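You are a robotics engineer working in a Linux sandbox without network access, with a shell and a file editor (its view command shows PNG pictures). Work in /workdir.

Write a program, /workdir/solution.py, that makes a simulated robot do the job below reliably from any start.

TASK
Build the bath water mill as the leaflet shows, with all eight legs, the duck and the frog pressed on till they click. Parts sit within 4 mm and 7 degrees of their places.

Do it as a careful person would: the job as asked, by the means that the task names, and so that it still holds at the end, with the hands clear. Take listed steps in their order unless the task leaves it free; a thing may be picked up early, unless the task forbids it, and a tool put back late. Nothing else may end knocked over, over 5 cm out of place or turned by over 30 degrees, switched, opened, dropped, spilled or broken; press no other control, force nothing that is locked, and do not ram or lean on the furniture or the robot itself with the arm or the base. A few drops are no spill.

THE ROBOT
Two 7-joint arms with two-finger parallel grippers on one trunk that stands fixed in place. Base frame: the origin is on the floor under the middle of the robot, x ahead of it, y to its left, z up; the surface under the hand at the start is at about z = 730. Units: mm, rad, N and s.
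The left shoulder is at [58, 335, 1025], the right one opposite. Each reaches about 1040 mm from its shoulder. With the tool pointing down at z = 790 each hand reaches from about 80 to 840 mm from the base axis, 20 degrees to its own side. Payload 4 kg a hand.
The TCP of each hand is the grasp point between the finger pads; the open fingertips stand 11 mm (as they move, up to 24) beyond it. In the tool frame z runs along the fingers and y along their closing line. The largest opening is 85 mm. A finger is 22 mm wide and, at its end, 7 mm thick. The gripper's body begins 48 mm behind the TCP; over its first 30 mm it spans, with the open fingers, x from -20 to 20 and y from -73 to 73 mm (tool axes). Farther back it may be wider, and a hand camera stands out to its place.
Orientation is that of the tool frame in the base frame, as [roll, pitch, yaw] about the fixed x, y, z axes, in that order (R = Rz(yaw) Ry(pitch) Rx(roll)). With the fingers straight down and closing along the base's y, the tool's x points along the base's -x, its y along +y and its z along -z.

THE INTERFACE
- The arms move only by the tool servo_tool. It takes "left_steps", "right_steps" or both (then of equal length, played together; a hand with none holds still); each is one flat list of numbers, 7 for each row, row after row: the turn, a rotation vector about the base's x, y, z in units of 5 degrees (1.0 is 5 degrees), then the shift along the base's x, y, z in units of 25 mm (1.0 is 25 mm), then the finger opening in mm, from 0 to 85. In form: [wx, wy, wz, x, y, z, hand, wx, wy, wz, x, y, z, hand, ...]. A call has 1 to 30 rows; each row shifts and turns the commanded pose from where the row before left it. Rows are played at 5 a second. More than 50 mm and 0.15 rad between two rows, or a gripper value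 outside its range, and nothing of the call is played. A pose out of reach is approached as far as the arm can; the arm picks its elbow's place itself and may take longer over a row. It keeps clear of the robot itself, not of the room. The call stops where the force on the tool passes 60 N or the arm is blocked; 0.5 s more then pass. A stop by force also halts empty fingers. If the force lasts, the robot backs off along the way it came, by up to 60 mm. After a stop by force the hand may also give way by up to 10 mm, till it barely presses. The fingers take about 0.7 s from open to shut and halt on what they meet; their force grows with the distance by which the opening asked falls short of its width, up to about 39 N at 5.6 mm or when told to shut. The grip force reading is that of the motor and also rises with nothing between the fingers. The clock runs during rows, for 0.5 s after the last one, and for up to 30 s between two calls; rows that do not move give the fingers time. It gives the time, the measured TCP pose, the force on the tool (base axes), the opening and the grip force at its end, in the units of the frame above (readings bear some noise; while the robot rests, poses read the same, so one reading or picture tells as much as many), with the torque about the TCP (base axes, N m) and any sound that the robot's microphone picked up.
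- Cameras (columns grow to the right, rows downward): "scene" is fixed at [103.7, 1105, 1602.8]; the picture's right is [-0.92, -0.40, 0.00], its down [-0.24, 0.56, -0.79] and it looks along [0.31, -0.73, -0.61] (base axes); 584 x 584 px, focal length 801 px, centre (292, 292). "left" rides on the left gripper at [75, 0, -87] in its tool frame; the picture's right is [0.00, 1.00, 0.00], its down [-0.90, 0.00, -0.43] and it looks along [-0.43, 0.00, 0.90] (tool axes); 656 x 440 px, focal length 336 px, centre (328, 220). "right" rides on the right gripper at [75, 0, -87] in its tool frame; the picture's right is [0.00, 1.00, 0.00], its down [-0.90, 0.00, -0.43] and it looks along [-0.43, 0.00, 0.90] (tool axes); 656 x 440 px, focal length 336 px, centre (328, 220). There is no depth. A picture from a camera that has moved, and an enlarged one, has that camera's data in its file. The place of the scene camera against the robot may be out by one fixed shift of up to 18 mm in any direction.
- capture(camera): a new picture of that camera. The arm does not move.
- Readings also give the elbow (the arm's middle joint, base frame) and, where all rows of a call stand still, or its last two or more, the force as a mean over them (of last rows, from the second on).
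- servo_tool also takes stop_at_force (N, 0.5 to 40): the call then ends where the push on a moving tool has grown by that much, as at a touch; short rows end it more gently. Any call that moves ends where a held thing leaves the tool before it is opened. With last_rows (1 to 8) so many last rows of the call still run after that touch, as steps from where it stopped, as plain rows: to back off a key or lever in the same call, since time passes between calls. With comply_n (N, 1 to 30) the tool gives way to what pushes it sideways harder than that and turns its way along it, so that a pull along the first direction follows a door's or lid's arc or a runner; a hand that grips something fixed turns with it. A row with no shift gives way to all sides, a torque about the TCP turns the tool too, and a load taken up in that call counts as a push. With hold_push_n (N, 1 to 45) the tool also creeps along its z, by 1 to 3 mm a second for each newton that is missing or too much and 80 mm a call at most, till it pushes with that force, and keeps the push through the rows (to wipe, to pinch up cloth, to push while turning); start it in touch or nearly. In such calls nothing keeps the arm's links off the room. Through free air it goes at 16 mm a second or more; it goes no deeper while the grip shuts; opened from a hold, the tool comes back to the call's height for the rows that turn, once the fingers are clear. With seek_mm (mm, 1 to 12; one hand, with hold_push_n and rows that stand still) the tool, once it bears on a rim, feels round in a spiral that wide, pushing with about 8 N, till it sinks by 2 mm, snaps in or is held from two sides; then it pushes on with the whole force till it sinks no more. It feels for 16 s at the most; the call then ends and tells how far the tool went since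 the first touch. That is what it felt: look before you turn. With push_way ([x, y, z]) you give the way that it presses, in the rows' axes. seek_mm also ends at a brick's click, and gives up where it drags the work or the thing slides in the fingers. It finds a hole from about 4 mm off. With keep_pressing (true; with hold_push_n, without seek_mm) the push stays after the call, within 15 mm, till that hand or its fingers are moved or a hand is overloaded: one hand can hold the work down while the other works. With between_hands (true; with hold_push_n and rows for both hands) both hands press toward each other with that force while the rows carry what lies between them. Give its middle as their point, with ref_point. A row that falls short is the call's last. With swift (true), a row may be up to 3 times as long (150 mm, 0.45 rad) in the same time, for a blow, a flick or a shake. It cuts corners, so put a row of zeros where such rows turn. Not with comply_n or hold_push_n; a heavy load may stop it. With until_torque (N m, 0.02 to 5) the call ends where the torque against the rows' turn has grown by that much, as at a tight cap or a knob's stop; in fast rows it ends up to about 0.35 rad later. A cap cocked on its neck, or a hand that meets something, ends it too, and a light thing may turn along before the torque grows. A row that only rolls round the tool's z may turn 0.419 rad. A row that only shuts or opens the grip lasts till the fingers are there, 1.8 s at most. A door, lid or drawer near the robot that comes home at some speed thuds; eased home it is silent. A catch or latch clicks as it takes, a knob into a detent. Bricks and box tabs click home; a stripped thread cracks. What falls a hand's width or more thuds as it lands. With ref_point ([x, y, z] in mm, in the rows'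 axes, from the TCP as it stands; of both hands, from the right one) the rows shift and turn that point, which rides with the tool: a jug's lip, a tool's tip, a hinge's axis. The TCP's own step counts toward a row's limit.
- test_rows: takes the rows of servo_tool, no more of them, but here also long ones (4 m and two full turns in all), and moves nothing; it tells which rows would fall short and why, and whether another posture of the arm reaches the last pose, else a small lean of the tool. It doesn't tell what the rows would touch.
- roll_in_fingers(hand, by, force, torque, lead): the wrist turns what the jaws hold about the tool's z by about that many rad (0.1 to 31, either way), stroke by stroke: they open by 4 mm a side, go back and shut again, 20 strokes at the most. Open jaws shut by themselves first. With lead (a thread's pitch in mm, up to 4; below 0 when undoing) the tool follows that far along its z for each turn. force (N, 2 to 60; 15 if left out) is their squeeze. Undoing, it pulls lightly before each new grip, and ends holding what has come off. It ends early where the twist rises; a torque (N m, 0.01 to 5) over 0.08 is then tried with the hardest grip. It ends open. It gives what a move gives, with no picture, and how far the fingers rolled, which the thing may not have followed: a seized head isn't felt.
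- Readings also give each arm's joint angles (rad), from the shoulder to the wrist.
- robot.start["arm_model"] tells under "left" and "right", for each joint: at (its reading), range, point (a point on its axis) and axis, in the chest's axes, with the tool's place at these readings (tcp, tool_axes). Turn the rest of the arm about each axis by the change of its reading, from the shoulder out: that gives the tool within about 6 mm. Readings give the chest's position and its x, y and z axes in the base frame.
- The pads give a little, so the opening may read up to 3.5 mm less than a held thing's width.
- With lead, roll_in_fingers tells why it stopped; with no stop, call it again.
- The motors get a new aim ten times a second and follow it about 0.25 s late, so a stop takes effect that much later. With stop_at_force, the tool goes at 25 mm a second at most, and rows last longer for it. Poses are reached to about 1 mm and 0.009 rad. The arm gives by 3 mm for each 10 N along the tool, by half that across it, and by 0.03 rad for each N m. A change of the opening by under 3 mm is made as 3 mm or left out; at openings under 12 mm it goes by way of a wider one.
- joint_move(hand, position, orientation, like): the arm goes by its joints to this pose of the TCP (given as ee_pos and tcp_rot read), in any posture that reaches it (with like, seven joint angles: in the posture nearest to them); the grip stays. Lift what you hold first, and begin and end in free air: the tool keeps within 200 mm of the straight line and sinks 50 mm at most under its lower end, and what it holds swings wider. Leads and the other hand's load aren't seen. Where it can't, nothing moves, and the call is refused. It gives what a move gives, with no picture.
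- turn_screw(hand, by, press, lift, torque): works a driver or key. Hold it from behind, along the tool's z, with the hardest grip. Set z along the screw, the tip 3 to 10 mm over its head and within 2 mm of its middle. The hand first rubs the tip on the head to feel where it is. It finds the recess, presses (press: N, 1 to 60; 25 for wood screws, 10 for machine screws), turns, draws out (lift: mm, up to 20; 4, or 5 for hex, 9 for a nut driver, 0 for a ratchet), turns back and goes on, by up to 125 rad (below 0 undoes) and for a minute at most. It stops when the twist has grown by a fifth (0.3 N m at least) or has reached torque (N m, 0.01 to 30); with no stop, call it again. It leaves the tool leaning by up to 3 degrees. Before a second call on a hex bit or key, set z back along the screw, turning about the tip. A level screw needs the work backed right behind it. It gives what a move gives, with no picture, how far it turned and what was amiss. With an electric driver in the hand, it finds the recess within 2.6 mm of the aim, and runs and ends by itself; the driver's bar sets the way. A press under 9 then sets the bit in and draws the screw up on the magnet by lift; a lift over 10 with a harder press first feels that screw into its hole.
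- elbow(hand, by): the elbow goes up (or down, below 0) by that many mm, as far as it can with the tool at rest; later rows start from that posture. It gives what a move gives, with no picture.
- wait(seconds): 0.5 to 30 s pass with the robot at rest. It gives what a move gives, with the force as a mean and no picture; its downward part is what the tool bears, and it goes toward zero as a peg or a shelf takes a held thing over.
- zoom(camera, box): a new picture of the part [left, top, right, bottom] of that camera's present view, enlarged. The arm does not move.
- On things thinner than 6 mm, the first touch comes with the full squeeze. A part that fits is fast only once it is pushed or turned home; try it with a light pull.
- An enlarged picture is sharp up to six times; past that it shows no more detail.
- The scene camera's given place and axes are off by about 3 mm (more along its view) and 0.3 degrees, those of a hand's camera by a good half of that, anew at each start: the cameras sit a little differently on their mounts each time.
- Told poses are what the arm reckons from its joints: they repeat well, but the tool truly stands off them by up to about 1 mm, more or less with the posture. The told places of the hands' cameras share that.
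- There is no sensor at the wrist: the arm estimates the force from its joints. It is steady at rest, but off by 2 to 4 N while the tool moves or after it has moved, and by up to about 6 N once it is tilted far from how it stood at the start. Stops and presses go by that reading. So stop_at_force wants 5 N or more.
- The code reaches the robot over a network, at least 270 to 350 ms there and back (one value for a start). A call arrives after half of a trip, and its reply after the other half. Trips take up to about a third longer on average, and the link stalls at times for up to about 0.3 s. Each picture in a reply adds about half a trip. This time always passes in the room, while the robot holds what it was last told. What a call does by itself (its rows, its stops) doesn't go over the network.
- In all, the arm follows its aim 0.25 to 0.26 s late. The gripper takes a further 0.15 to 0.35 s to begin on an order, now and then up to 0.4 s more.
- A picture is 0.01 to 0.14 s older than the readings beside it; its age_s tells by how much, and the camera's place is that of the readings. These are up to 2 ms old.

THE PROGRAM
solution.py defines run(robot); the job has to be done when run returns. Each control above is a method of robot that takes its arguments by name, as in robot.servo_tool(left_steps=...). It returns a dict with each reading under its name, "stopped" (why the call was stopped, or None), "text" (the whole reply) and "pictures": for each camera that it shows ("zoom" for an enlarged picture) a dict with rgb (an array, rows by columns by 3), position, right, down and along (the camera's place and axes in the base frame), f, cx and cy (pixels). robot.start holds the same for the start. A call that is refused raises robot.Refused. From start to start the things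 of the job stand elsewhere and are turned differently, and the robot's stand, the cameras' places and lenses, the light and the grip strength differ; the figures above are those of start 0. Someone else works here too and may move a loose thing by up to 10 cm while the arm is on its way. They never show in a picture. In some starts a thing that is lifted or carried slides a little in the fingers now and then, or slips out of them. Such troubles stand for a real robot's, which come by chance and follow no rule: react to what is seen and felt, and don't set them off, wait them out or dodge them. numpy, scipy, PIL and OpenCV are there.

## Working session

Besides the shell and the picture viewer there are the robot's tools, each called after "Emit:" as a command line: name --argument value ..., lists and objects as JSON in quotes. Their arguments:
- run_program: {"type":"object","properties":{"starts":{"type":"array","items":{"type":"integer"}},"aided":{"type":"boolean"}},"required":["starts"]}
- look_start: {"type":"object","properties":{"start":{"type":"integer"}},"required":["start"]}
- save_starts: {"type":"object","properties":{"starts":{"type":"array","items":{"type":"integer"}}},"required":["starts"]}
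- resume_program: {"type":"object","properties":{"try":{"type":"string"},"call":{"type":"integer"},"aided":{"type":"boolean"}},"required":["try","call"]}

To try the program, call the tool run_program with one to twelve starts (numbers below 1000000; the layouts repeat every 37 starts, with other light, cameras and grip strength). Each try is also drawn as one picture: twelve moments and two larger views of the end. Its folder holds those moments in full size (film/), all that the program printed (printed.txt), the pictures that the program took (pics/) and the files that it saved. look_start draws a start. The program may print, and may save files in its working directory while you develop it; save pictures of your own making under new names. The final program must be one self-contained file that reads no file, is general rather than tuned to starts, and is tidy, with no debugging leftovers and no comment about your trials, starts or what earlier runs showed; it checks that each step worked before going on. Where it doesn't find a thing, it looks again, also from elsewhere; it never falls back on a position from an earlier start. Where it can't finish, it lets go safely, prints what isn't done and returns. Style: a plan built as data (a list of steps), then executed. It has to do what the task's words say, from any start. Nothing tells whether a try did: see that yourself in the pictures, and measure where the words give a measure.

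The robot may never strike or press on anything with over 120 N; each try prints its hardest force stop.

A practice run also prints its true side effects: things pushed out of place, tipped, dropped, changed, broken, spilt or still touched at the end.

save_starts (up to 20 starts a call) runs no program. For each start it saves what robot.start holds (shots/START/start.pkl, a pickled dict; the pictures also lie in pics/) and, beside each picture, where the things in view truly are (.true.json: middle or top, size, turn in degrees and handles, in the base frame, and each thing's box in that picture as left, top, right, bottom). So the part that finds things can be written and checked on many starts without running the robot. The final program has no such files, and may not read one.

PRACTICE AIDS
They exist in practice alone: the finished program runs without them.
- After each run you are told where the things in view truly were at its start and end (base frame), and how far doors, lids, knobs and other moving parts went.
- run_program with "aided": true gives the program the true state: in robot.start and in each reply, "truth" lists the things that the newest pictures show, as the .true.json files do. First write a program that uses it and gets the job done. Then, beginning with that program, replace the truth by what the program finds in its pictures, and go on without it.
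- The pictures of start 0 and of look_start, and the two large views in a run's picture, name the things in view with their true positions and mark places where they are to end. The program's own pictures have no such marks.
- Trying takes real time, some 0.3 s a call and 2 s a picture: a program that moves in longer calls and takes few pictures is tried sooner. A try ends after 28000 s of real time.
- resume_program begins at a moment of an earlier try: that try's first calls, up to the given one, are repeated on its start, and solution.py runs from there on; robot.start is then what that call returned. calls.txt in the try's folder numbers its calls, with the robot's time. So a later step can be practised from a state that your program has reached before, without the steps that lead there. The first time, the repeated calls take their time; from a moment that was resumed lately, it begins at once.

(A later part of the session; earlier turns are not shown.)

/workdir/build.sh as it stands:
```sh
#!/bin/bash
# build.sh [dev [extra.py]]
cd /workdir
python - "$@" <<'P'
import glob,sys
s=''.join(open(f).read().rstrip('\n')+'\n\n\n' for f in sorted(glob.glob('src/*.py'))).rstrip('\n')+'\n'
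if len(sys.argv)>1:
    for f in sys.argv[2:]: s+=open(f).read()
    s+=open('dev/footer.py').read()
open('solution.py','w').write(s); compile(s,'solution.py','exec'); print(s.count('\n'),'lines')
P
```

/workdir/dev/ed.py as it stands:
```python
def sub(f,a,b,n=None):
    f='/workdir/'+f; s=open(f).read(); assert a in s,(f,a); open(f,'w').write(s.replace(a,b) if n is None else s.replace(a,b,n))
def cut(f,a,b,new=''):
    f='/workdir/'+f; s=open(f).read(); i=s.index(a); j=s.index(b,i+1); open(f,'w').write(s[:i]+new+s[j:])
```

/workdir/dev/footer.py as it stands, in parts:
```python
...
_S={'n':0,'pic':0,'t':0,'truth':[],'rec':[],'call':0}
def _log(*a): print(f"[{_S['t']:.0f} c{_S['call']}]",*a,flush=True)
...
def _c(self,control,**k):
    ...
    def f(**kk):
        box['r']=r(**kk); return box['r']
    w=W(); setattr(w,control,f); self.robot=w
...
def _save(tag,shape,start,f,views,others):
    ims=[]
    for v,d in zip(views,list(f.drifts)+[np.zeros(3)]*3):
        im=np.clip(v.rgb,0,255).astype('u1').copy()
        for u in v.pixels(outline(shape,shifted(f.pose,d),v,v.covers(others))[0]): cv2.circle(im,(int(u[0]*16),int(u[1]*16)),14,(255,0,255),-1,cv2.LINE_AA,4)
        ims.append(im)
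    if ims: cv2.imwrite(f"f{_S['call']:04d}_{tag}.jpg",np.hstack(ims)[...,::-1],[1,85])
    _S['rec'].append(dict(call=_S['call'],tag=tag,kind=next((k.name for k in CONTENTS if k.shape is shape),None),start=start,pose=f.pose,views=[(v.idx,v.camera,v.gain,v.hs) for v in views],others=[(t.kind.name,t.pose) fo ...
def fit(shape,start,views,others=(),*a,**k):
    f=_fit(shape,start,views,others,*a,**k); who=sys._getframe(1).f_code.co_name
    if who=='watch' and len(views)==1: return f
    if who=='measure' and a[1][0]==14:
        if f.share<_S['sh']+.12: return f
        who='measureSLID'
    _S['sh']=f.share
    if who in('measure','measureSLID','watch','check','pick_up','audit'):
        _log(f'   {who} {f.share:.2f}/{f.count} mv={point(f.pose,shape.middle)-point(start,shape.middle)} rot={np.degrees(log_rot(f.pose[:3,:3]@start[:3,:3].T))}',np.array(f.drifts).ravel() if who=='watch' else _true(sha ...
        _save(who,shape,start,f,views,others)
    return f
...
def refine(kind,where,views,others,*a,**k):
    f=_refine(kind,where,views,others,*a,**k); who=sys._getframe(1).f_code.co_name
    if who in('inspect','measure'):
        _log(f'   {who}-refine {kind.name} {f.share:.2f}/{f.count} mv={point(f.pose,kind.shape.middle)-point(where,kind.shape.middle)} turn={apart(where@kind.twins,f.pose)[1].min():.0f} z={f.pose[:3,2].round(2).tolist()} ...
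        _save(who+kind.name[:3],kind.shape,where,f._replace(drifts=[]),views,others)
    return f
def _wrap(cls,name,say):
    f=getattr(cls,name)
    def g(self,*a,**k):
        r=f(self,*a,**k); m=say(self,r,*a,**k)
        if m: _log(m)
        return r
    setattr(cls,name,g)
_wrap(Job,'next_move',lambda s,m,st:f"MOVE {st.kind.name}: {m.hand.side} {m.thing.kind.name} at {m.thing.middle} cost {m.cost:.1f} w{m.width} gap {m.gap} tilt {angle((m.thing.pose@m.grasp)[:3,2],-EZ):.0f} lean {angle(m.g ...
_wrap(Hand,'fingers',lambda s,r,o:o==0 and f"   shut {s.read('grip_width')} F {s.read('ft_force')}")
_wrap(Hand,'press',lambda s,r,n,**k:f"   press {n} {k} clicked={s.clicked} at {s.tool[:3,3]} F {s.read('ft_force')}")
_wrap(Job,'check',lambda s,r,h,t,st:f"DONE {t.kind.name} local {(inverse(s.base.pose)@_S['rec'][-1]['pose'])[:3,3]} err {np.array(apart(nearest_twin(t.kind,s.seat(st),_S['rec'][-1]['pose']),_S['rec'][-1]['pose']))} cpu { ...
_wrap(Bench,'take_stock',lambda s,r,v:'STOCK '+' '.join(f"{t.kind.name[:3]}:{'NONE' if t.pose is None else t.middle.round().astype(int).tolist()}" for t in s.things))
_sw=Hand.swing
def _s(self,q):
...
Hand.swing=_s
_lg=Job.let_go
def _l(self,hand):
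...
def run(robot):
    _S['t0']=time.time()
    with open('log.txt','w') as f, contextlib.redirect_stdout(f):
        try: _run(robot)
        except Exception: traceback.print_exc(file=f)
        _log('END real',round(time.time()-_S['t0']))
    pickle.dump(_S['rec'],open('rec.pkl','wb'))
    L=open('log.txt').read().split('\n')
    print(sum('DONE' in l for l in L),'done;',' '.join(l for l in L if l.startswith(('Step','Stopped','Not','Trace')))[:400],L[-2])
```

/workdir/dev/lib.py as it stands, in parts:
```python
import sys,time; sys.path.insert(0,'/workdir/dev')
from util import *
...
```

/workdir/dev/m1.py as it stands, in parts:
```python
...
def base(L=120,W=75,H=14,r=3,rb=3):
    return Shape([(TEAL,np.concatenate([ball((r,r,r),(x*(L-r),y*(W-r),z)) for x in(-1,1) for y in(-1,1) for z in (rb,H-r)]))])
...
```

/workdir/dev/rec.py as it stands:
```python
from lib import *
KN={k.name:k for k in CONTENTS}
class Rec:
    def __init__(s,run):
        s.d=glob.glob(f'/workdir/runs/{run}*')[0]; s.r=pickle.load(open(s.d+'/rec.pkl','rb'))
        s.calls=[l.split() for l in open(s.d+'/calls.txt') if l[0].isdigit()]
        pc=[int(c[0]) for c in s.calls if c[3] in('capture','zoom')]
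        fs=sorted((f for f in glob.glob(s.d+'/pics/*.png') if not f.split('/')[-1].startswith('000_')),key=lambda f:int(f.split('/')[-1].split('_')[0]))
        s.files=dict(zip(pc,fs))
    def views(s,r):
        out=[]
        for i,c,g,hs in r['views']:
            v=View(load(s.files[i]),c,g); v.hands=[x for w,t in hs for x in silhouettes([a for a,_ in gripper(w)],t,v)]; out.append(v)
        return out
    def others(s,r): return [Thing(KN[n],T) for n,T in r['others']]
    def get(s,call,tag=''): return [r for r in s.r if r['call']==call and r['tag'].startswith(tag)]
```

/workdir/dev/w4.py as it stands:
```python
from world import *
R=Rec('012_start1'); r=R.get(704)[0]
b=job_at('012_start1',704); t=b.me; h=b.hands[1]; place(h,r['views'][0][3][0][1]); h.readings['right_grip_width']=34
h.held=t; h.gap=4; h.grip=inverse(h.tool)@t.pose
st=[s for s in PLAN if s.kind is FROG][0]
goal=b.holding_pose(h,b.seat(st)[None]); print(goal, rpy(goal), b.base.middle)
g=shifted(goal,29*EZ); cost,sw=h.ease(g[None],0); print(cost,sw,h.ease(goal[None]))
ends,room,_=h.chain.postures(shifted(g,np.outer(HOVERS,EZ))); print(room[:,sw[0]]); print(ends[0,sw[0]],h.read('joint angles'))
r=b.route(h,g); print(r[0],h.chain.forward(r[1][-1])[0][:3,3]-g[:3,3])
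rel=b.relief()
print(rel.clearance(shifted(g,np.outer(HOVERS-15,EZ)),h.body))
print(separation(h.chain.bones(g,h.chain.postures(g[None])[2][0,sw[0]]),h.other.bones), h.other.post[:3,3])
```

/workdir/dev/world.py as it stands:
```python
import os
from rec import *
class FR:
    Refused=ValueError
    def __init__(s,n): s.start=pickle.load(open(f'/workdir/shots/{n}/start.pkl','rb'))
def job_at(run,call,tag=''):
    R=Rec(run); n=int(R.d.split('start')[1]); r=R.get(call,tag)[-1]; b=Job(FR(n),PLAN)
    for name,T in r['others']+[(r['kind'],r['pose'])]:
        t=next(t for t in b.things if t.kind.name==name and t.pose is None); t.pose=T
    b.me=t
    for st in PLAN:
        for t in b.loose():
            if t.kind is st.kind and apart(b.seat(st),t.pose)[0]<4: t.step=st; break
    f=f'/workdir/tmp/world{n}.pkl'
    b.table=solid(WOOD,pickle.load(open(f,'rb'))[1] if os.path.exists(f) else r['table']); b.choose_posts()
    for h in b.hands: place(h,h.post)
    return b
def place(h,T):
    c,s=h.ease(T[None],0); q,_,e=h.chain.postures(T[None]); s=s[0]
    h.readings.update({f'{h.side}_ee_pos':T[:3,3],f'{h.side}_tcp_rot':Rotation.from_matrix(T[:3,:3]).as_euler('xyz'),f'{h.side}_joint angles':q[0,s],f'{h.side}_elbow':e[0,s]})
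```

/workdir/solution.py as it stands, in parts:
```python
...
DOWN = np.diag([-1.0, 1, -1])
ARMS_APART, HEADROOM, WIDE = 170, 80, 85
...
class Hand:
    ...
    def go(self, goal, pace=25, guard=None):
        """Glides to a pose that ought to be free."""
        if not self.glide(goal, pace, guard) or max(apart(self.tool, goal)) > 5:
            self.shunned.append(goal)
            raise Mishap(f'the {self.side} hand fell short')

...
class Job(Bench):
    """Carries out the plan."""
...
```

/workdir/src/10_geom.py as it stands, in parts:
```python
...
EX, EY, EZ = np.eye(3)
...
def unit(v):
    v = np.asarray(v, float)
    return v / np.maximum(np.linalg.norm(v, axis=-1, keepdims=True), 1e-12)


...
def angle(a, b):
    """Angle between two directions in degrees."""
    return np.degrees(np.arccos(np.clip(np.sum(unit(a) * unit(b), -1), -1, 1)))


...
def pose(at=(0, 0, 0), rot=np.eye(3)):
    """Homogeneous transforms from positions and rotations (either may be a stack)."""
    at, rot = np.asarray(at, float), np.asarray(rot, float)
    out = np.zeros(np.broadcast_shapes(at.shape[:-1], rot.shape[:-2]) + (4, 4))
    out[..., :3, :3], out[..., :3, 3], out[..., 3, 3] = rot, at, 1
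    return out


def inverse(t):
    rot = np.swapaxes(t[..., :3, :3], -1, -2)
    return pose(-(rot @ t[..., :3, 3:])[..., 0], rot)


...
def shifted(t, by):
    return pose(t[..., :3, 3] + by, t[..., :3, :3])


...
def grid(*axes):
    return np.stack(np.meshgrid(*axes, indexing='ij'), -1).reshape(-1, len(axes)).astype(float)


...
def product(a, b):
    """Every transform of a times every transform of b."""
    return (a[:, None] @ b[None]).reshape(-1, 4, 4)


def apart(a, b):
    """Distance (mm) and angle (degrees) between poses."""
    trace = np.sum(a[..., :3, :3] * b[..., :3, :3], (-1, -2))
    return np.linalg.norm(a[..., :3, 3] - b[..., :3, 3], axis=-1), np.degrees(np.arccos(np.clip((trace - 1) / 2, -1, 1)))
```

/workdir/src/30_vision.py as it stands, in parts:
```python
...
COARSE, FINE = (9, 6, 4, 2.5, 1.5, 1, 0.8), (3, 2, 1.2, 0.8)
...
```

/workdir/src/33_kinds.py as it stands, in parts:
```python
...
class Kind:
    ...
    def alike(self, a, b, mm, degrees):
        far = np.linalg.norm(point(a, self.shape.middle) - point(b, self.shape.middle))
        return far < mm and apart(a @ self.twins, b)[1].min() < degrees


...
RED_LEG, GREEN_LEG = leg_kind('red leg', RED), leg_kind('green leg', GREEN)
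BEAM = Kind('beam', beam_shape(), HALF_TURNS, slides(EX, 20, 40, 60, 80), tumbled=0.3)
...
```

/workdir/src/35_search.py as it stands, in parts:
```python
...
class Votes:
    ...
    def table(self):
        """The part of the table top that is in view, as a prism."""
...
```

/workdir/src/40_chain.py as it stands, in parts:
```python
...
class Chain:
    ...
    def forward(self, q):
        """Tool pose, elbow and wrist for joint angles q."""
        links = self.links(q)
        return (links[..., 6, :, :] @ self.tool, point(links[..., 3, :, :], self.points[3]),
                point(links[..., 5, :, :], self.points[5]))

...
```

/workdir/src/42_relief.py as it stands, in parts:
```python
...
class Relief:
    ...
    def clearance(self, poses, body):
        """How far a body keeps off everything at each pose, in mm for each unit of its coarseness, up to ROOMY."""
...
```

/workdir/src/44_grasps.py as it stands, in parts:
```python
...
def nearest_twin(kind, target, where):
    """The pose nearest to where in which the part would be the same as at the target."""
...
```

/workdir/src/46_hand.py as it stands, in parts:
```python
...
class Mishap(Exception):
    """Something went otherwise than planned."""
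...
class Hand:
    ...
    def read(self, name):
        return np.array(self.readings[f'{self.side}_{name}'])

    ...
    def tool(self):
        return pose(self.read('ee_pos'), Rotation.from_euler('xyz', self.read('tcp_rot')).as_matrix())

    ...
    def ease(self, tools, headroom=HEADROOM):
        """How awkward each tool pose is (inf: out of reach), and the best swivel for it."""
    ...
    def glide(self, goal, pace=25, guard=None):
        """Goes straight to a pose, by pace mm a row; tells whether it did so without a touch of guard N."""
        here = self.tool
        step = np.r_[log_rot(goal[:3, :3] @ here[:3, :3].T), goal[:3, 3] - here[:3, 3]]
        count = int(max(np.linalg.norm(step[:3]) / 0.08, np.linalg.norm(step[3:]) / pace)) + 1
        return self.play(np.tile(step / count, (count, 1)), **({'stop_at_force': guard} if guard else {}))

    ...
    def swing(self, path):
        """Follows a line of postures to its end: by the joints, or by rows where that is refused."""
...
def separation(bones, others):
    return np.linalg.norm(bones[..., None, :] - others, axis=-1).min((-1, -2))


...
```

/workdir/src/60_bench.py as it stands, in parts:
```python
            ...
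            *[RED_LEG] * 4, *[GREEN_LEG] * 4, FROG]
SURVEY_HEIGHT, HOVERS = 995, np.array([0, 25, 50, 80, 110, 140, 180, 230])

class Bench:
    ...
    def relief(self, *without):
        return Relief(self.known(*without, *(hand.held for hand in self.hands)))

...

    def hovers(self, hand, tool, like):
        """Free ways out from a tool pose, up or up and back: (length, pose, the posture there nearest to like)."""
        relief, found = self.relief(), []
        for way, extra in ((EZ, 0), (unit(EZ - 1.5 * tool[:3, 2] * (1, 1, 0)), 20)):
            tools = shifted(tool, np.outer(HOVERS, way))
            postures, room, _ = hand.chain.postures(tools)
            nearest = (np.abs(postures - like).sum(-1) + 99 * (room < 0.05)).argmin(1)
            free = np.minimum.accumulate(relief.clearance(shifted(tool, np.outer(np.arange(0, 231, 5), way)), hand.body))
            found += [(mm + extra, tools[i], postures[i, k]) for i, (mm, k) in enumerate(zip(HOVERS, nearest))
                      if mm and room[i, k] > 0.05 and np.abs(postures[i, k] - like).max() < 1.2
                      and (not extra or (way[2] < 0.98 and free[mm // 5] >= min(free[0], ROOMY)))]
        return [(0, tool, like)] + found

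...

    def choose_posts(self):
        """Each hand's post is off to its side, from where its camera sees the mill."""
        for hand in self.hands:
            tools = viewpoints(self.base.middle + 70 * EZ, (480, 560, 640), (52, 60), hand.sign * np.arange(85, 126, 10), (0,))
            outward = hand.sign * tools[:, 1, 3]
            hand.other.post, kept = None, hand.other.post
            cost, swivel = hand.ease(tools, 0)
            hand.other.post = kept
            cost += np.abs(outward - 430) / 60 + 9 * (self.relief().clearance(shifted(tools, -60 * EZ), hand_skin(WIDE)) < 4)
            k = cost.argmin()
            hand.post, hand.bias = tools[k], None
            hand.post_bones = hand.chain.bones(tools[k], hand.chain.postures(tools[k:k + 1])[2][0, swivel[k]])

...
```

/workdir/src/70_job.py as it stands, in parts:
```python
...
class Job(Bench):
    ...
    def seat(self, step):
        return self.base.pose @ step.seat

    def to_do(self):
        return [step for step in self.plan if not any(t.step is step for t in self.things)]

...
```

```bash
cd /workdir; sed -i '/^r=b.route/,$d' dev/w4.py; cat >> dev/w4.py <<'E'
rel=b.relief()
for mm,T,q in b.hovers(h,g,ends[0,sw[0]]): print(mm,T[:3,3]-g[:3,3],q,rel.clearance(shifted(T[None],-15*EZ),h.body))
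way=unit(EZ-1.5*g[:3,2]*(1,1,0)); print(way,rel.clearance(shifted(g,np.outer(np.arange(0,100,5),way)),h.body))
print(room.max(1), h.chain.limits)
E
python dev/w4.py | tail -22
```

```text
[[ -0.14   0.99   0.08 605.18]
 [  0.88   0.16  -0.45  -6.3 ]
 [ -0.46   0.    -0.89 784.23]
 [  0.     0.     0.     1.  ]] [179.9  27.4  99.4] [549.24 -61.24 745.74]
[0.18] [9] (array([0.28]), array([9]))
[ 0.32  0.29  0.25  0.19  0.09 -0.07 -0.25 -0.25]
[ 0.6   1.27 -0.55  0.57  0.89  1.7   0.83] [-0.6   1.11 -0.59  0.95  0.16  1.5  -0.9 ]
0 [0. 0. 0.] [ 0.6   1.27 -0.55  0.57  0.89  1.7   0.83] [1.33]
25 [ 0.  0. 25.] [ 0.61  1.25 -0.55  0.54  0.88  1.74  0.85] [1.33]
50 [ 0.  0. 50.] [ 0.62  1.23 -0.55  0.5   0.89  1.79  0.89] [1.33]
80 [ 0.  0. 80.] [ 0.63  1.21 -0.55  0.44  0.89  1.85  0.93] [1.33]
110 [  0.   0. 110.] [ 0.65  1.2  -0.55  0.34  0.91  1.92  0.99] [1.33]
45 [-2.35 14.02 20.56] [ 0.64  1.28 -0.54  0.46  0.89  1.77  0.87] [4.33]
70 [-4.7  28.04 41.13] [ 0.7   1.31 -0.54  0.31  0.9   1.86  0.94] [4.5]
[-0.09  0.56  0.82] [1.33 2.   3.   3.   4.33 4.33 4.5  4.5  4.5  4.5  4.5  4.5  4.5  4.5  4.5  4.5  4.5  4.5  4.5  4.5 ]
[ 0.32  0.29  0.25  0.19  0.09 -0.07 -0.25 -0.25] [[-3.05  3.05]
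 [-2.2   2.2 ]
 [-3.05  3.05]
 [ 0.03  2.53]
 [-3.05  3.05]
 [-2.04  2.04]
 [-3.05  3.05]]
```

```bash
cd /workdir; python - <<'E'
import sys; sys.path.insert(0,'/workdir/dev')
from ed import *
cut('src/60_bench.py',"    def hovers(self","    def choose_posts",'''    def hovers(self, hand, relief, tool, like):
        """Free ways out from a tool pose, up or up and back: (length, pose, the posture there nearest to like)."""
        found = [(0, tool, like)]
        for way, extra in ((EZ, 0), (unit(EZ - 1.5 * tool[:3, 2] * (1, 1, 0)), 20)):
            tools = shifted(tool, np.outer(HOVERS, way))
            postures, room, _ = hand.chain.postures(tools)
            nearest = (np.abs(postures - like).sum(-1) + 99 * (room < 0.05)).argmin(1)
            free = np.minimum.accumulate(relief.clearance(shifted(tool, np.outer(np.arange(0, 231, 5), way)), hand.body))
            found += [(mm + extra, tools[i], postures[i, k]) for i, (mm, k) in enumerate(zip(HOVERS, nearest))
                      if room[i, k] > 0.05 and np.abs(postures[i, k] - like).max() < 1.2
                      and (not extra or (way[2] < 0.98 and free[mm // 5] >= free[0]))]
        return found

    def route(self, hand, relief, tool, posture, goal):
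        """The lowest way up, across by the joints and down to a pose: (pose to rise to, postures across), or None."""
        postures, room, _ = hand.chain.postures(goal[None])
        swivel, body = hand.ease(goal[None], 0)[1][0], hand.body
        ends = self.hovers(hand, relief, goal, postures[0, swivel]) if room[0, swivel] > 0.05 else []
        pairs = itertools.product(self.hovers(hand, relief, tool, posture), ends)
        for (_, above, start), (_, _, end) in sorted(pairs, key=lambda pair: pair[0][0] + pair[1][0]):
            path = np.linspace(start, end, int(np.abs(end - start).max() / 0.05) + 2)
            tools, elbows, _ = hand.chain.forward(path)
            bones = hand.chain.bones(tools, elbows)
            if (separation(bones, hand.other.bones).min() > ARMS_APART - 20 and bones[:, 6:, 0].min() > 130
                    and relief.clearance(shifted(tools, -15 * EZ), body).min() > 4):
                return above, path
        return None

    def routes(self, hand, goal):
        """One route to a pose, or else two by way of a place high up."""
        relief, here = self.relief(), (hand.tool, hand.read('joint angles'))
        direct = self.route(hand, relief, *here, goal)
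        if direct:
            return [direct]
        places = grid((480, 380), (0, -130, 130), [1060]) + goal[1, 3] * EY
        for via in [*pose(places, goal[:3, :3]), pose((430, 280 * hand.sign, 1080), DOWN)]:
            first = self.route(hand, relief, *here, via)
            second = first and self.route(hand, relief, hand.chain.forward(first[1][-1])[0], first[1][-1], goal)
            if second:
                return [first, second]
        raise Mishap(f'no free way for the {hand.side} hand')

    def travel(self, hand, goal, guard=None):
        """Takes a hand to a pose, from above."""
        try:
            for above, path in self.routes(hand, goal):
                if apart(hand.tool, above)[0] > 5:
                    hand.glide(above)
                for piece in np.array_split(path[1:], int(np.abs(path[-1] - path[0])[:6].max() / 0.9) + 1):
                    hand.swing(piece)
        except Mishap:
            hand.shunned.append(goal)
            raise
        hand.go(goal, guard=guard)

''')
sub('src/60_bench.py',"np.array([0, 25, 50, 80, 110, 140, 180, 230])","np.array([25, 50, 80, 110, 140, 180, 230])")
# footer
cut('dev/footer.py',"_wrap(Job,'next_move'","_wrap(Hand,'fingers'",'''_pu=Job.pick_up
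def _p(s,m):
    _log(f"MOVE {s.to_do()[0].kind.name}: {m.hand.side} {m.thing.kind.name} at {m.thing.middle} z{m.thing.pose[2,2]:.1f} cost {m.cost:.1f} w{m.width} gap {m.gap} tilt {angle((m.thing.pose@m.grasp)[:3,2],-EZ):.0f} lean {angle(m.grasp[:3,2],-EZ):.0f} rest {None if m.rest is None else (m.rest[:3,3].round().tolist(),float(round(m.rest[2,2],1)))}")
    _S['table']=s.table.corners; return _pu(s,m)
Job.pick_up=_p
''')
sub('dev/footer.py',"clicked={s.clicked}","clicked={s.held.clicked}")
cut('dev/footer.py',"_wrap(Job,'check'","_wrap(Bench,'take_stock'",'''def _chk(s,r,h,t,st):
    p=[x for x in _S['rec'] if x['call']==_S['call'] and x['tag']=='check'][0]['pose']
    return f"{'DONE' if t.step else 'DOUBT'} {t.kind.name} local {(inverse(s.base.pose)@p)[:3,3]} err {np.array(apart(nearest_twin(t.kind,s.seat(st),p),p))} todo {len(s.to_do())} cpu {time.process_time():.0f} real {time.time()-_S['t0']:.0f}"
_wrap(Job,'check',_chk)
_wrap(Job,'tidy_mill',lambda s,m,st: (st not in s.to_do()) and f'BOOKED {st.kind.name}')
_wrap(Bench,'routes',lambda s,r,h,g: len(r)>1 and '   via')
''')
cut('dev/footer.py',"_sw=Hand.swing","_lg=Job.let_go","")
sub('dev/footer.py',"        box['r']=r(**kk); return box['r']","        try: box['r']=r(**kk)\n        except rob.Refused as e: _log('REFUSED',self.side,control,str(e)[:80],self.read('joint angles').round(2).tolist(),np.round(kk.get('like',[]),2).tolist(),self.tool[:3,3],np.round(kk.get('position',[]))); _S['call']-=0; raise\n        return box['r']")
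sub('dev/footer.py',"'check','pick_up','audit'","'check','confirm'")
sub('dev/footer.py',"if f.share<_S['sh']+.12","if f.share<=_S['sh']+.1")
sub('dev/footer.py',"if who in('inspect','measure'):","if who=='inspect' or (who=='confirm' and f.share>_S['sh']+.1):")
sub('dev/footer.py',"others=[(t.kind.name,t.pose) for t in others]))","others=[(t.kind.name,t.pose) for t in others],table=_S.get('table')))")
sub('dev/footer.py',"cv2.imwrite(f\"f{_S['call']:04d}_{tag}.jpg\"","cv2.imwrite(f\"f{_S['call']:04d}_{tag}{len(_S['rec'])%10}.jpg\"")
sub('dev/footer.py',"('Step','Stopped','Not','Trace')))[:400]","('Step','Stopped','Trace','The mill')))[:300]")
E
cat >> dev/w4.py <<'E'
t0=time.time()
for a,p in b.routes(h,g): print(a[:3,3],h.chain.forward(p[-1])[0][:3,3],time.time()-t0)
E
sed -i 's/b.hovers(h,g/b.hovers(h,rel,g/' dev/w4.py; python dev/w4.py | tail -2
cat > dev/w5.py <<'E'
from rec import *
R=Rec('012_start3'); r=R.get(239,'inspectred')[0]; f=refine(RED_LEG,r['start'],R.views(r),R.others(r)); print(f.share,f.pose[:3,2])
R=Rec('012_start2'); r=R.get(265)[0]; t0=time.time(); f=refine(BEAM,r['start'],R.views(r),R.others(r),spread=(1.5,1.5,30,30,30,.5)); print(f.share,f.pose[:3,3]-r['start'][:3,3],time.time()-t0)
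for run in ('012_start1','012_start2','012_start3'):
    R=Rec(run)
    for r in R.r:
        if r['tag']=='pick_up':
            k=KN[r['kind']]; v,o=R.views(r),R.others(r)
            a=fit(k.shape,r['start'],v,o,(1.5,1.5,1.5,1.5,1.5,.5),COARSE[1:],slack=.2); f=refine(k,r['start'],v,o,spread=(1.5,1.5,30,30,30,.5))
            if f.share>a.share+.05: print(run,r['call'],k.name,round(a.share,2),round(f.share,2),k.alike(f.pose,r['start'],4,10))
E
python dev/w5.py; ./build.sh dev
```

```text
[ 595.9 -448.2  826.7] [ 483.73    0.98 1081.85] 0.3244163990020752
[ 483.73    0.98 1081.85] [604.2   10.81 839.92] 0.3247337341308594
0.9757085020242915 [-0.92 -0.39 -0.01]
0.8776371308016878 [ 1.71 29.51  0.02] 0.35910582542419434
012_start2 265 beam 0.6 0.88 False
012_start2 317 beam 0.66 0.88 False
012_start2 354 beam 0.66 0.81 False
012_start2 914 frog 0.74 0.84 True
012_start3 242 red leg 0.79 0.96 False
1887 lines
```

Emit:
run_program --starts '[0,2,4,5,6,7,8,9]' --aided true

```text
start 0: the program ran to its end; ended at 2978 s after 1392 calls; force stops 0; side effects: none; picture: runs/013_start0/film.png
truly, at the start (base frame, mm): water mill base middle [593.0, 100.0, 744.0], turned -157.0 degrees; yellow notched beam middle [610.0, 370.0, 755.0], turned -90.0 degrees; yellow notched beam middle [681.0, 356.0, 755.0], turned -79.0 degrees; orange paddle wheel middle [612.0, -122.0, 774.0], turned -87.0 degrees; pink paddle wheel middle [617.0, -229.0, 774.0], turned -87.0 degrees; white mill deck middle [721.0, -200.0, 764.0], turned -87.0 degrees; blue mill hopper middle [433.0, -86.0, 751.0], turned 45.0 degrees; blue mill hopper middle [431.0, -197.0, 751.0], turned -64.0 degrees; red mill leg middle [437.0, 319.0, 744.0], turned 136.0 degrees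; green mill leg middle [427.0, 527.0, 741.0], turned -47.0 degrees; red mill leg middle [571.0, 521.0, 742.0], turned -152.0 degrees; green mill leg middle [570.0, 327.0, 749.0], turned 167.0 degrees; red mill leg middle [485.0, 342.0, 768.0], turned -90.0 degrees; green mill leg middle [501.0, 413.0, 748.0], turned 171.0 degrees; red mill leg middle [407.0, 396.0, 741.0], turned 48.0 degrees; green mill leg middle [411.0, 351.0, 740.0], turned -141.0 degrees
truly, at the end (base frame, mm): water mill base middle [593.0, 100.0, 744.0], turned -157.0 degrees; yellow notched beam middle [587.0, 115.0, 813.0], turned -157.0 degrees; yellow notched beam middle [615.0, 48.0, 813.0], turned -157.0 degrees; orange paddle wheel middle [641.0, 98.0, 812.0], turned -157.0 degrees; pink paddle wheel middle [561.0, 66.0, 812.0], turned 23.0 degrees; white mill deck middle [601.0, 82.0, 888.0], turned 24.0 degrees; blue mill hopper middle [548.0, 58.0, 887.0], turned -80.0 degrees; blue mill hopper middle [655.0, 104.0, 887.0], turned -162.0 degrees; red mill leg middle [499.0, 77.0, 777.0], turned 1.0 degrees; green mill leg middle [702.0, 86.0, 851.0], turned 27.0 degrees; red mill leg middle [674.0, 152.0, 777.0], turned 13.0 degrees; green mill leg middle [527.0, 11.0, 851.0], turned -169.0 degrees; red mill leg middle [702.0, 85.0, 777.0], turned 180.0 degrees; green mill leg middle [674.0, 152.0, 851.0], turned 105.0 degrees; red mill leg middle [528.0, 11.0, 777.0], turned 179.0 degrees; green mill leg middle [500.0, 77.0, 851.0], turned -80.0 degrees
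16 done; Step 8: no way to take a duck. Step 8: no way to take a duck. Step 8: no way to take a duck. Step 8: no way to take a duck. Step 8: no way to take a duck. Step 8: no way to take a duck. Step 8: no way to take a duck. Step 8: no way to take a duck. Step 8: no way to take a duck. Step 8: no way to tak [2978 c1392] END real 1416

start 2: the program ran to its end; ended at 1485 s after 858 calls; force stops 0; side effects: none; picture: runs/013_start2/film.png
truly, at the start (base frame, mm): water mill base middle [595.0, 42.0, 744.0], turned 7.0 degrees; yellow notched beam middle [627.0, 340.0, 755.0], turned -83.0 degrees; yellow notched beam middle [681.0, 343.0, 755.0], turned 92.0 degrees; orange paddle wheel middle [611.0, -184.0, 774.0], turned -100.0 degrees; pink paddle wheel middle [593.0, -290.0, 774.0], turned -100.0 degrees; white mill deck middle [701.0, -283.0, 764.0], turned -100.0 degrees; blue mill hopper middle [442.0, -122.0, 756.0], turned 77.0 degrees; blue mill hopper middle [442.0, -222.0, 764.0], turned 1.0 degrees; red mill leg middle [479.0, 314.0, 748.0], turned -32.0 degrees; green mill leg middle [545.0, 449.0, 748.0], turned 22.0 degrees; red mill leg middle [534.0, 409.0, 748.0], turned 25.0 degrees; green mill leg middle [534.0, 332.0, 749.0], turned 58.0 degrees; red mill leg middle [501.0, 466.0, 746.0], turned 45.0 degrees; green mill leg middle [465.0, 404.0, 748.0], turned -19.0 degrees; red mill leg middle [520.0, 260.0, 749.0], turned 60.0 degrees; green mill leg middle [548.0, 219.0, 749.0], turned -83.0 degrees
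truly, at the end (base frame, mm): water mill base middle [596.0, 43.0, 744.0], turned 6.0 degrees; yellow notched beam middle [598.0, 27.0, 813.0], turned -174.0 degrees; yellow notched beam middle [590.0, 99.0, 813.0], turned 6.0 degrees; orange paddle wheel middle [551.0, 59.0, 812.0], turned -173.0 degrees; pink paddle wheel middle [636.0, 68.0, 812.0], turned 6.0 degrees; white mill deck middle [594.0, 63.0, 888.0], turned 6.0 degrees; blue mill hopper middle [536.0, 57.0, 887.0], turned 11.0 degrees; blue mill hopper middle [651.0, 69.0, 887.0], turned -85.0 degrees; red mill leg middle [692.0, 38.0, 777.0], turned -99.0 degrees; green mill leg middle [684.0, 109.0, 851.0], turned -173.0 degrees; red mill leg middle [503.0, 17.0, 777.0], turned 83.0 degrees; green mill leg middle [496.0, 89.0, 851.0], turned 75.0 degrees; red mill leg middle [495.0, 88.0, 777.0], turned 70.0 degrees; green mill leg middle [504.0, 17.0, 851.0], turned -70.0 degrees; red mill leg middle [684.0, 109.0, 777.0], turned 105.0 degrees; green mill leg middle [692.0, 38.0, 851.0], turned -97.0 degrees
17 done; The mill is built. [1485 c858] END real 879

start 4: the program ran to its end; ended at 1721 s after 928 calls; force stops 0; side effects: none; picture: runs/013_start4/film.png
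truly, at the start (base frame, mm): water mill base middle [519.0, 27.0, 744.0], turned 175.0 degrees; yellow notched beam middle [560.0, 320.0, 755.0], turned -90.0 degrees; yellow notched beam middle [625.0, 320.0, 755.0], turned -90.0 degrees; orange paddle wheel middle [585.0, -190.0, 774.0], turned -94.0 degrees; pink paddle wheel middle [577.0, -297.0, 774.0], turned -94.0 degrees; white mill deck middle [684.0, -280.0, 764.0], turned -94.0 degrees; blue mill hopper middle [427.0, -172.0, 764.0], turned 107.0 degrees; blue mill hopper middle [482.0, -274.0, 764.0], turned 82.0 degrees; red mill leg middle [554.0, 469.0, 741.0], turned 76.0 degrees; green mill leg middle [468.0, 270.0, 748.0], turned -75.0 degrees; red mill leg middle [447.0, 316.0, 748.0], turned 170.0 degrees; green mill leg middle [473.0, 366.0, 748.0], turned -167.0 degrees; red mill leg middle [516.0, 460.0, 746.0], turned 25.0 degrees; green mill leg middle [427.0, 432.0, 748.0], turned 154.0 degrees; red mill leg middle [366.0, 356.0, 740.0], turned 59.0 degrees; green mill leg middle [377.0, 432.0, 740.0], turned -72.0 degrees
truly, at the end (base frame, mm): water mill base middle [518.0, 28.0, 744.0], turned 174.0 degrees; yellow notched beam middle [520.0, 43.0, 813.0], turned 174.0 degrees; yellow notched beam middle [512.0, -28.0, 813.0], turned -6.0 degrees; orange paddle wheel middle [558.0, 4.0, 812.0], turned -6.0 degrees; pink paddle wheel middle [474.0, 13.0, 812.0], turned -6.0 degrees; white mill deck middle [517.0, 8.0, 888.0], turned -6.0 degrees; blue mill hopper middle [459.0, 13.0, 887.0], turned 165.0 degrees; blue mill hopper middle [574.0, 2.0, 887.0], turned 12.0 degrees; red mill leg middle [418.0, -19.0, 777.0], turned -149.0 degrees; green mill leg middle [614.0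, 34.0, 851.0], turned -88.0 degrees; red mill leg middle [607.0, -38.0, 777.0], turned -100.0 degrees; green mill leg middle [607.0, -38.0, 851.0], turned -149.0 degrees; red mill leg middle [425.0, 53.0, 777.0], turned 28.0 degrees; green mill leg middle [425.0, 53.0, 851.0], turned -53.0 degrees; red mill leg middle [614.0, 34.0, 777.0], turned -157.0 degrees; green mill leg middle [418.0, -19.0, 851.0], turned -144.0 degrees
17 done; Step 3: the beam is not where it was. The mill is built. [1721 c928] END real 1029

start 5: the program ran to its end; ended at 1550 s after 884 calls; force stops 0; side effects: none; picture: runs/013_start5/film.png
truly, at the start (base frame, mm): water mill base middle [451.0, -32.0, 744.0], turned -146.0 degrees; yellow notched beam middle [510.0, 270.0, 755.0], turned -90.0 degrees; yellow notched beam middle [552.0, 223.0, 755.0], turned 87.0 degrees; orange paddle wheel middle [494.0, -235.0, 774.0], turned -89.0 degrees; pink paddle wheel middle [496.0, -342.0, 774.0], turned -89.0 degrees; white mill deck middle [601.0, -315.0, 764.0], turned -89.0 degrees; blue mill hopper middle [371.0, -230.0, 766.0], turned -89.0 degrees; blue mill hopper middle [332.0, -314.0, 764.0], turned 146.0 degrees; red mill leg middle [565.0, 361.0, 748.0], turned 32.0 degrees; green mill leg middle [454.0, 417.0, 742.0], turned 138.0 degrees; red mill leg middle [371.0, 295.0, 748.0], turned 26.0 degrees; green mill leg middle [413.0, 435.0, 740.0], turned 40.0 degrees; red mill leg middle [359.0, 215.0, 748.0], turned 98.0 degrees; green mill leg middle [434.0, 284.0, 748.0], turned 45.0 degrees; red mill leg middle [362.0, 154.0, 748.0], turned 26.0 degrees; green mill leg middle [308.0, 146.0, 740.0], turned 117.0 degrees
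truly, at the end (base frame, mm): water mill base middle [450.0, -32.0, 744.0], turned -147.0 degrees; yellow notched beam middle [481.0, -78.0, 813.0], turned 33.0 degrees; yellow notched beam middle [442.0, -18.0, 813.0], turned -147.0 degrees; orange paddle wheel middle [497.0, -24.0, 812.0], turned -147.0 degrees; pink paddle wheel middle [425.0, -70.0, 812.0], turned 33.0 degrees; white mill deck middle [462.0, -47.0, 888.0], turned 33.0 degrees; blue mill hopper middle [510.0, -17.0, 887.0], turned 99.0 degrees; blue mill hopper middle [414.0, -79.0, 887.0], turned -136.0 degrees; red mill leg middle [402.0, -130.0, 777.0], turned 52.0 degrees; green mill leg middle [402.0, -130.0, 851.0], turned 145.0 degrees; red mill leg middle [521.0, 34.0, 777.0], turned 53.0 degrees; green mill leg middle [522.0, 34.0, 851.0], turned -118.0 degrees; red mill leg middle [561.0, -26.0, 777.0], turned 54.0 degrees; green mill leg middle [362.0, -70.0, 851.0], turned 102.0 degrees; red mill leg middle [362.0, -70.0, 777.0], turned 158.0 degrees; green mill leg middle [561.0, -27.0, 851.0], turned -67.0 degrees
17 done; The mill is built. [1549 c884] END real 924

start 6: the program ran to its end; ended at 1911 s after 998 calls; force stops 0; side effects: none; picture: runs/013_start6/film.png
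truly, at the start (base frame, mm): water mill base middle [578.0, -9.0, 744.0], turned -95.0 degrees; yellow notched beam middle [558.0, 271.0, 755.0], turned -97.0 degrees; yellow notched beam middle [622.0, 263.0, 755.0], turned -97.0 degrees; orange paddle wheel middle [550.0, -227.0, 774.0], turned -90.0 degrees; pink paddle wheel middle [550.0, -334.0, 774.0], turned -90.0 degrees; white mill deck middle [655.0, -310.0, 764.0], turned -90.0 degrees; blue mill hopper middle [423.0, -165.0, 756.0], turned -49.0 degrees; blue mill hopper middle [352.0, -280.0, 747.0], turned -157.0 degrees; red mill leg middle [421.0, 358.0, 748.0], turned 61.0 degrees; green mill leg middle [513.0, 390.0, 748.0], turned 17.0 degrees; red mill leg middle [437.0, 314.0, 768.0], turned -97.0 degrees; green mill leg middle [523.0, 323.0, 749.0], turned -13.0 degrees; red mill leg middle [467.0, 416.0, 747.0], turned 127.0 degrees; green mill leg middle [471.0, 357.0, 749.0], turned -26.0 degrees; red mill leg middle [382.0, 127.0, 741.0], turned 45.0 degrees; green mill leg middle [473.0, 160.0, 748.0], turned -118.0 degrees
truly, at the end (base frame, mm): water mill base middle [578.0, -9.0, 744.0], turned -95.0 degrees; yellow notched beam middle [635.0, -13.0, 813.0], turned -95.0 degrees; yellow notched beam middle [562.0, -8.0, 813.0], turned -95.0 degrees; orange paddle wheel middle [602.0, 32.0, 812.0], turned 85.0 degrees; pink paddle wheel middle [595.0, -54.0, 812.0], turned -95.0 degrees; white mill deck middle [599.0, -11.0, 888.0], turned -95.0 degrees; blue mill hopper middle [604.0, 48.0, 887.0], turned -17.0 degrees; blue mill hopper middle [594.0, -68.0, 887.0], turned 9.0 degrees; red mill leg middle [570.0, 87.0, 777.0], turned -146.0 degrees; green mill leg middle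 [570.0, 87.0, 851.0], turned 97.0 degrees; red mill leg middle [555.0, -102.0, 777.0], turned 150.0 degrees; green mill leg middle [555.0, -103.0, 851.0], turned 177.0 degrees; red mill leg middle [627.0, -108.0, 777.0], turned 134.0 degrees; green mill leg middle [627.0, -108.0, 851.0], turned -87.0 degrees; yellow duck figure middle [599.0, -11.0, 920.0], turned -95.0 degrees; green frog figure middle [531.0, 45.0, 766.0], turned -91.0 degrees
17 done; Step 3: the beam is not where it was. Step 5: the green leg slipped out. Step 8: the right arm was stopped: stopped (right hand): the held thing left the tool; the commanded pose is now the measured one. Step 8: the duck slipped out. The mill is built. [1911 c998] END real 1045

start 7: the program ran to its end; ended at 1707 s after 952 calls; force stops 0; side effects: none; picture: runs/013_start7/film.png
truly, at the start (base frame, mm): water mill base middle [444.0, -86.0, 744.0], turned 87.0 degrees; yellow notched beam middle [560.0, 220.0, 755.0], turned -90.0 degrees; yellow notched beam middle [604.0, 245.0, 755.0], turned 92.0 degrees; orange paddle wheel middle [577.0, -285.0, 774.0], turned -90.0 degrees; pink paddle wheel middle [576.0, -392.0, 774.0], turned -90.0 degrees; white mill deck middle [681.0, -369.0, 764.0], turned -90.0 degrees; blue mill hopper middle [454.0, -277.0, 766.0], turned -90.0 degrees; blue mill hopper middle [380.0, -370.0, 747.0], turned 68.0 degrees; red mill leg middle [470.0, 160.0, 749.0], turned 129.0 degrees; green mill leg middle [444.0, 370.0, 740.0], turned 85.0 degrees; red mill leg middle [518.0, 389.0, 741.0], turned -43.0 degrees; green mill leg middle [525.0, 231.0, 748.0], turned 128.0 degrees; red mill leg middle [514.0, 323.0, 749.0], turned 71.0 degrees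; green mill leg middle [517.0, 188.0, 748.0], turned 64.0 degrees; red mill leg middle [470.0, 103.0, 748.0], turned 14.0 degrees; green mill leg middle [383.0, 340.0, 742.0], turned -109.0 degrees
truly, at the end (base frame, mm): water mill base middle [445.0, -87.0, 744.0], turned 87.0 degrees; yellow notched beam middle [461.0, -88.0, 813.0], turned 87.0 degrees; yellow notched beam middle [388.0, -84.0, 813.0], turned 87.0 degrees; orange paddle wheel middle [423.0, -128.0, 812.0], turned -93.0 degrees; pink paddle wheel middle [426.0, -43.0, 812.0], turned -93.0 degrees; white mill deck middle [425.0, -86.0, 888.0], turned -93.0 degrees; blue mill hopper middle [428.0, -29.0, 887.0], turned 101.0 degrees; blue mill hopper middle [422.0, -143.0, 887.0], turned 122.0 degrees; red mill leg middle [456.0, -182.0, 777.0], turned -67.0 degrees; green mill leg middle [384.0, -179.0, 851.0], turned -77.0 degrees; red mill leg middle [393.0, 11.0, 777.0], turned -90.0 degrees; green mill leg middle [456.0, -183.0, 851.0], turned 48.0 degrees; red mill leg middle [384.0, -179.0, 777.0], turned 141.0 degrees; green mill leg middle [393.0, 11.0, 851.0], turned 88.0 degrees; red mill leg middle [465.0, 8.0, 777.0], turned -56.0 degrees; green mill leg middle [465.0, 7.0, 851.0], turned 84.0 degrees
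17 done; Step 5: the green leg slipped out. Step 5: the left arm was stopped: stopped (left hand): the held thing left the tool; the commanded pose is now the measured one. Step 5: the green leg slipped out. The mill is built. [1707 c952] END real 997

start 8: the program ran to its end; ended at 1637 s after 930 calls; force stops 0; side effects: none; picture: runs/013_start8/film.png
truly, at the start (base frame, mm): water mill base middle [678.0, 91.0, 744.0], turned -33.0 degrees; yellow notched beam middle [644.0, 429.0, 755.0], turned -87.0 degrees; yellow notched beam middle [725.0, 488.0, 755.0], turned -91.0 degrees; orange paddle wheel middle [676.0, -155.0, 774.0], turned -95.0 degrees; pink paddle wheel middle [666.0, -261.0, 774.0], turned -95.0 degrees; white mill deck middle [773.0, -247.0, 764.0], turned -95.0 degrees; blue mill hopper middle [535.0, -121.0, 765.0], turned 143.0 degrees; blue mill hopper middle [546.0, -226.0, 766.0], turned -95.0 degrees; red mill leg middle [586.0, 360.0, 748.0], turned 88.0 degrees; green mill leg middle [572.0, 452.0, 748.0], turned -9.0 degrees; red mill leg middle [605.0, 518.0, 742.0], turned 19.0 degrees; green mill leg middle [522.0, 473.0, 748.0], turned 100.0 degrees; red mill leg middle [587.0, 319.0, 749.0], turned 35.0 degrees; green mill leg middle [466.0, 279.0, 741.0], turned 57.0 degrees; red mill leg middle [473.0, 393.0, 740.0], turned 106.0 degrees; green mill leg middle [472.0, 226.0, 741.0], turned -161.0 degrees
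truly, at the end (base frame, mm): water mill base middle [678.0, 91.0, 744.0], turned -33.0 degrees; yellow notched beam middle [669.0, 77.0, 813.0], turned -33.0 degrees; yellow notched beam middle [708.0, 138.0, 813.0], turned 147.0 degrees; orange paddle wheel middle [653.0, 131.0, 812.0], turned -33.0 degrees; pink paddle wheel middle [725.0, 85.0, 812.0], turned -33.0 degrees; white mill deck middle [688.0, 107.0, 888.0], turned -33.0 degrees; blue mill hopper middle [639.0, 139.0, 887.0], turned 166.0 degrees; blue mill hopper middle [737.0, 74.0, 887.0], turned -69.0 degrees; red mill leg middle [629.0, 190.0, 777.0], turned 93.0 degrees; green mill leg middle [590.0, 129.0, 851.0], turned -132.0 degrees; red mill leg middle [589.0, 130.0, 777.0], turned -7.0 degrees; green mill leg middle [629.0, 190.0, 851.0], turned 79.0 degrees; red mill leg middle [748.0, 26.0, 777.0], turned 176.0 degrees; green mill leg middle [749.0, 25.0, 851.0], turned -111.0 degrees; red mill leg middle [788.0, 86.0, 777.0], turned 106.0 degrees; green mill leg middle [788.0, 86.0, 851.0], turned -106.0 degrees
17 done; Step 5: the left hand fell short. The mill is built. [1636 c930] END real 937

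start 9: the program ran to its end; ended at 2221 s after 1106 calls; force stops 0; side effects: none; picture: runs/013_start9/film.png
truly, at the start (base frame, mm): water mill base middle [521.0, 80.0, 744.0], turned -95.0 degrees; yellow notched beam middle [513.0, 366.0, 755.0], turned -87.0 degrees; yellow notched beam middle [577.0, 331.0, 755.0], turned -102.0 degrees; orange paddle wheel middle [529.0, -123.0, 774.0], turned -92.0 degrees; pink paddle wheel middle [521.0, -293.0, 774.0], turned 173.0 degrees; white mill deck middle [631.0, -210.0, 764.0], turned -92.0 degrees; blue mill hopper middle [370.0, -82.0, 764.0], turned 42.0 degrees; blue mill hopper middle [394.0, -172.0, 764.0], turned -154.0 degrees; red mill leg middle [421.0, 428.0, 748.0], turned -68.0 degrees; green mill leg middle [502.0, 508.0, 744.0], turned 101.0 degrees; red mill leg middle [452.0, 507.0, 740.0], turned 92.0 degrees; green mill leg middle [356.0, 446.0, 748.0], turned 166.0 degrees; red mill leg middle [365.0, 342.0, 748.0], turned -71.0 degrees; green mill leg middle [367.0, 510.0, 740.0], turned 159.0 degrees; red mill leg middle [316.0, 511.0, 740.0], turned -85.0 degrees; green mill leg middle [381.0, 263.0, 749.0], turned 20.0 degrees
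truly, at the end (base frame, mm): water mill base middle [520.0, 81.0, 744.0], turned -95.0 degrees; yellow notched beam middle [576.0, 76.0, 813.0], turned 85.0 degrees; yellow notched beam middle [504.0, 82.0, 813.0], turned -94.0 degrees; orange paddle wheel middle [543.0, 122.0, 812.0], turned -95.0 degrees; pink paddle wheel middle [536.0, 37.0, 812.0], turned -95.0 degrees; white mill deck middle [541.0, 79.0, 888.0], turned -94.0 degrees; blue mill hopper middle [536.0, 22.0, 887.0], turned -34.0 degrees; blue mill hopper middle [545.0, 136.0, 887.0], turned 169.0 degrees; red mill leg middle [568.0, -19.0, 777.0], turned -178.0 degrees; green mill leg middle [583.0, 171.0, 851.0], turned 11.0 degrees; red mill leg middle [496.0, -13.0, 777.0], turned -20.0 degrees; green mill leg middle [568.0, -18.0, 851.0], turned -167.0 degrees; red mill leg middle [583.0, 171.0, 777.0], turned -171.0 degrees; green mill leg middle [511.0, 177.0, 851.0], turned -170.0 degrees; red mill leg middle [511.0, 177.0, 777.0], turned 78.0 degrees; green mill leg middle [497.0, -13.0, 851.0], turned -160.0 degrees
17 done; Step 2: the green leg slipped out. Step 4: the pink wheel is not where it was. Step 5: the green leg is not where it was. Step 5: the green leg is not held fit for its seat. Step 8: the frog is not where it was. The mill is built. [2220 c1106] END real 1167
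```

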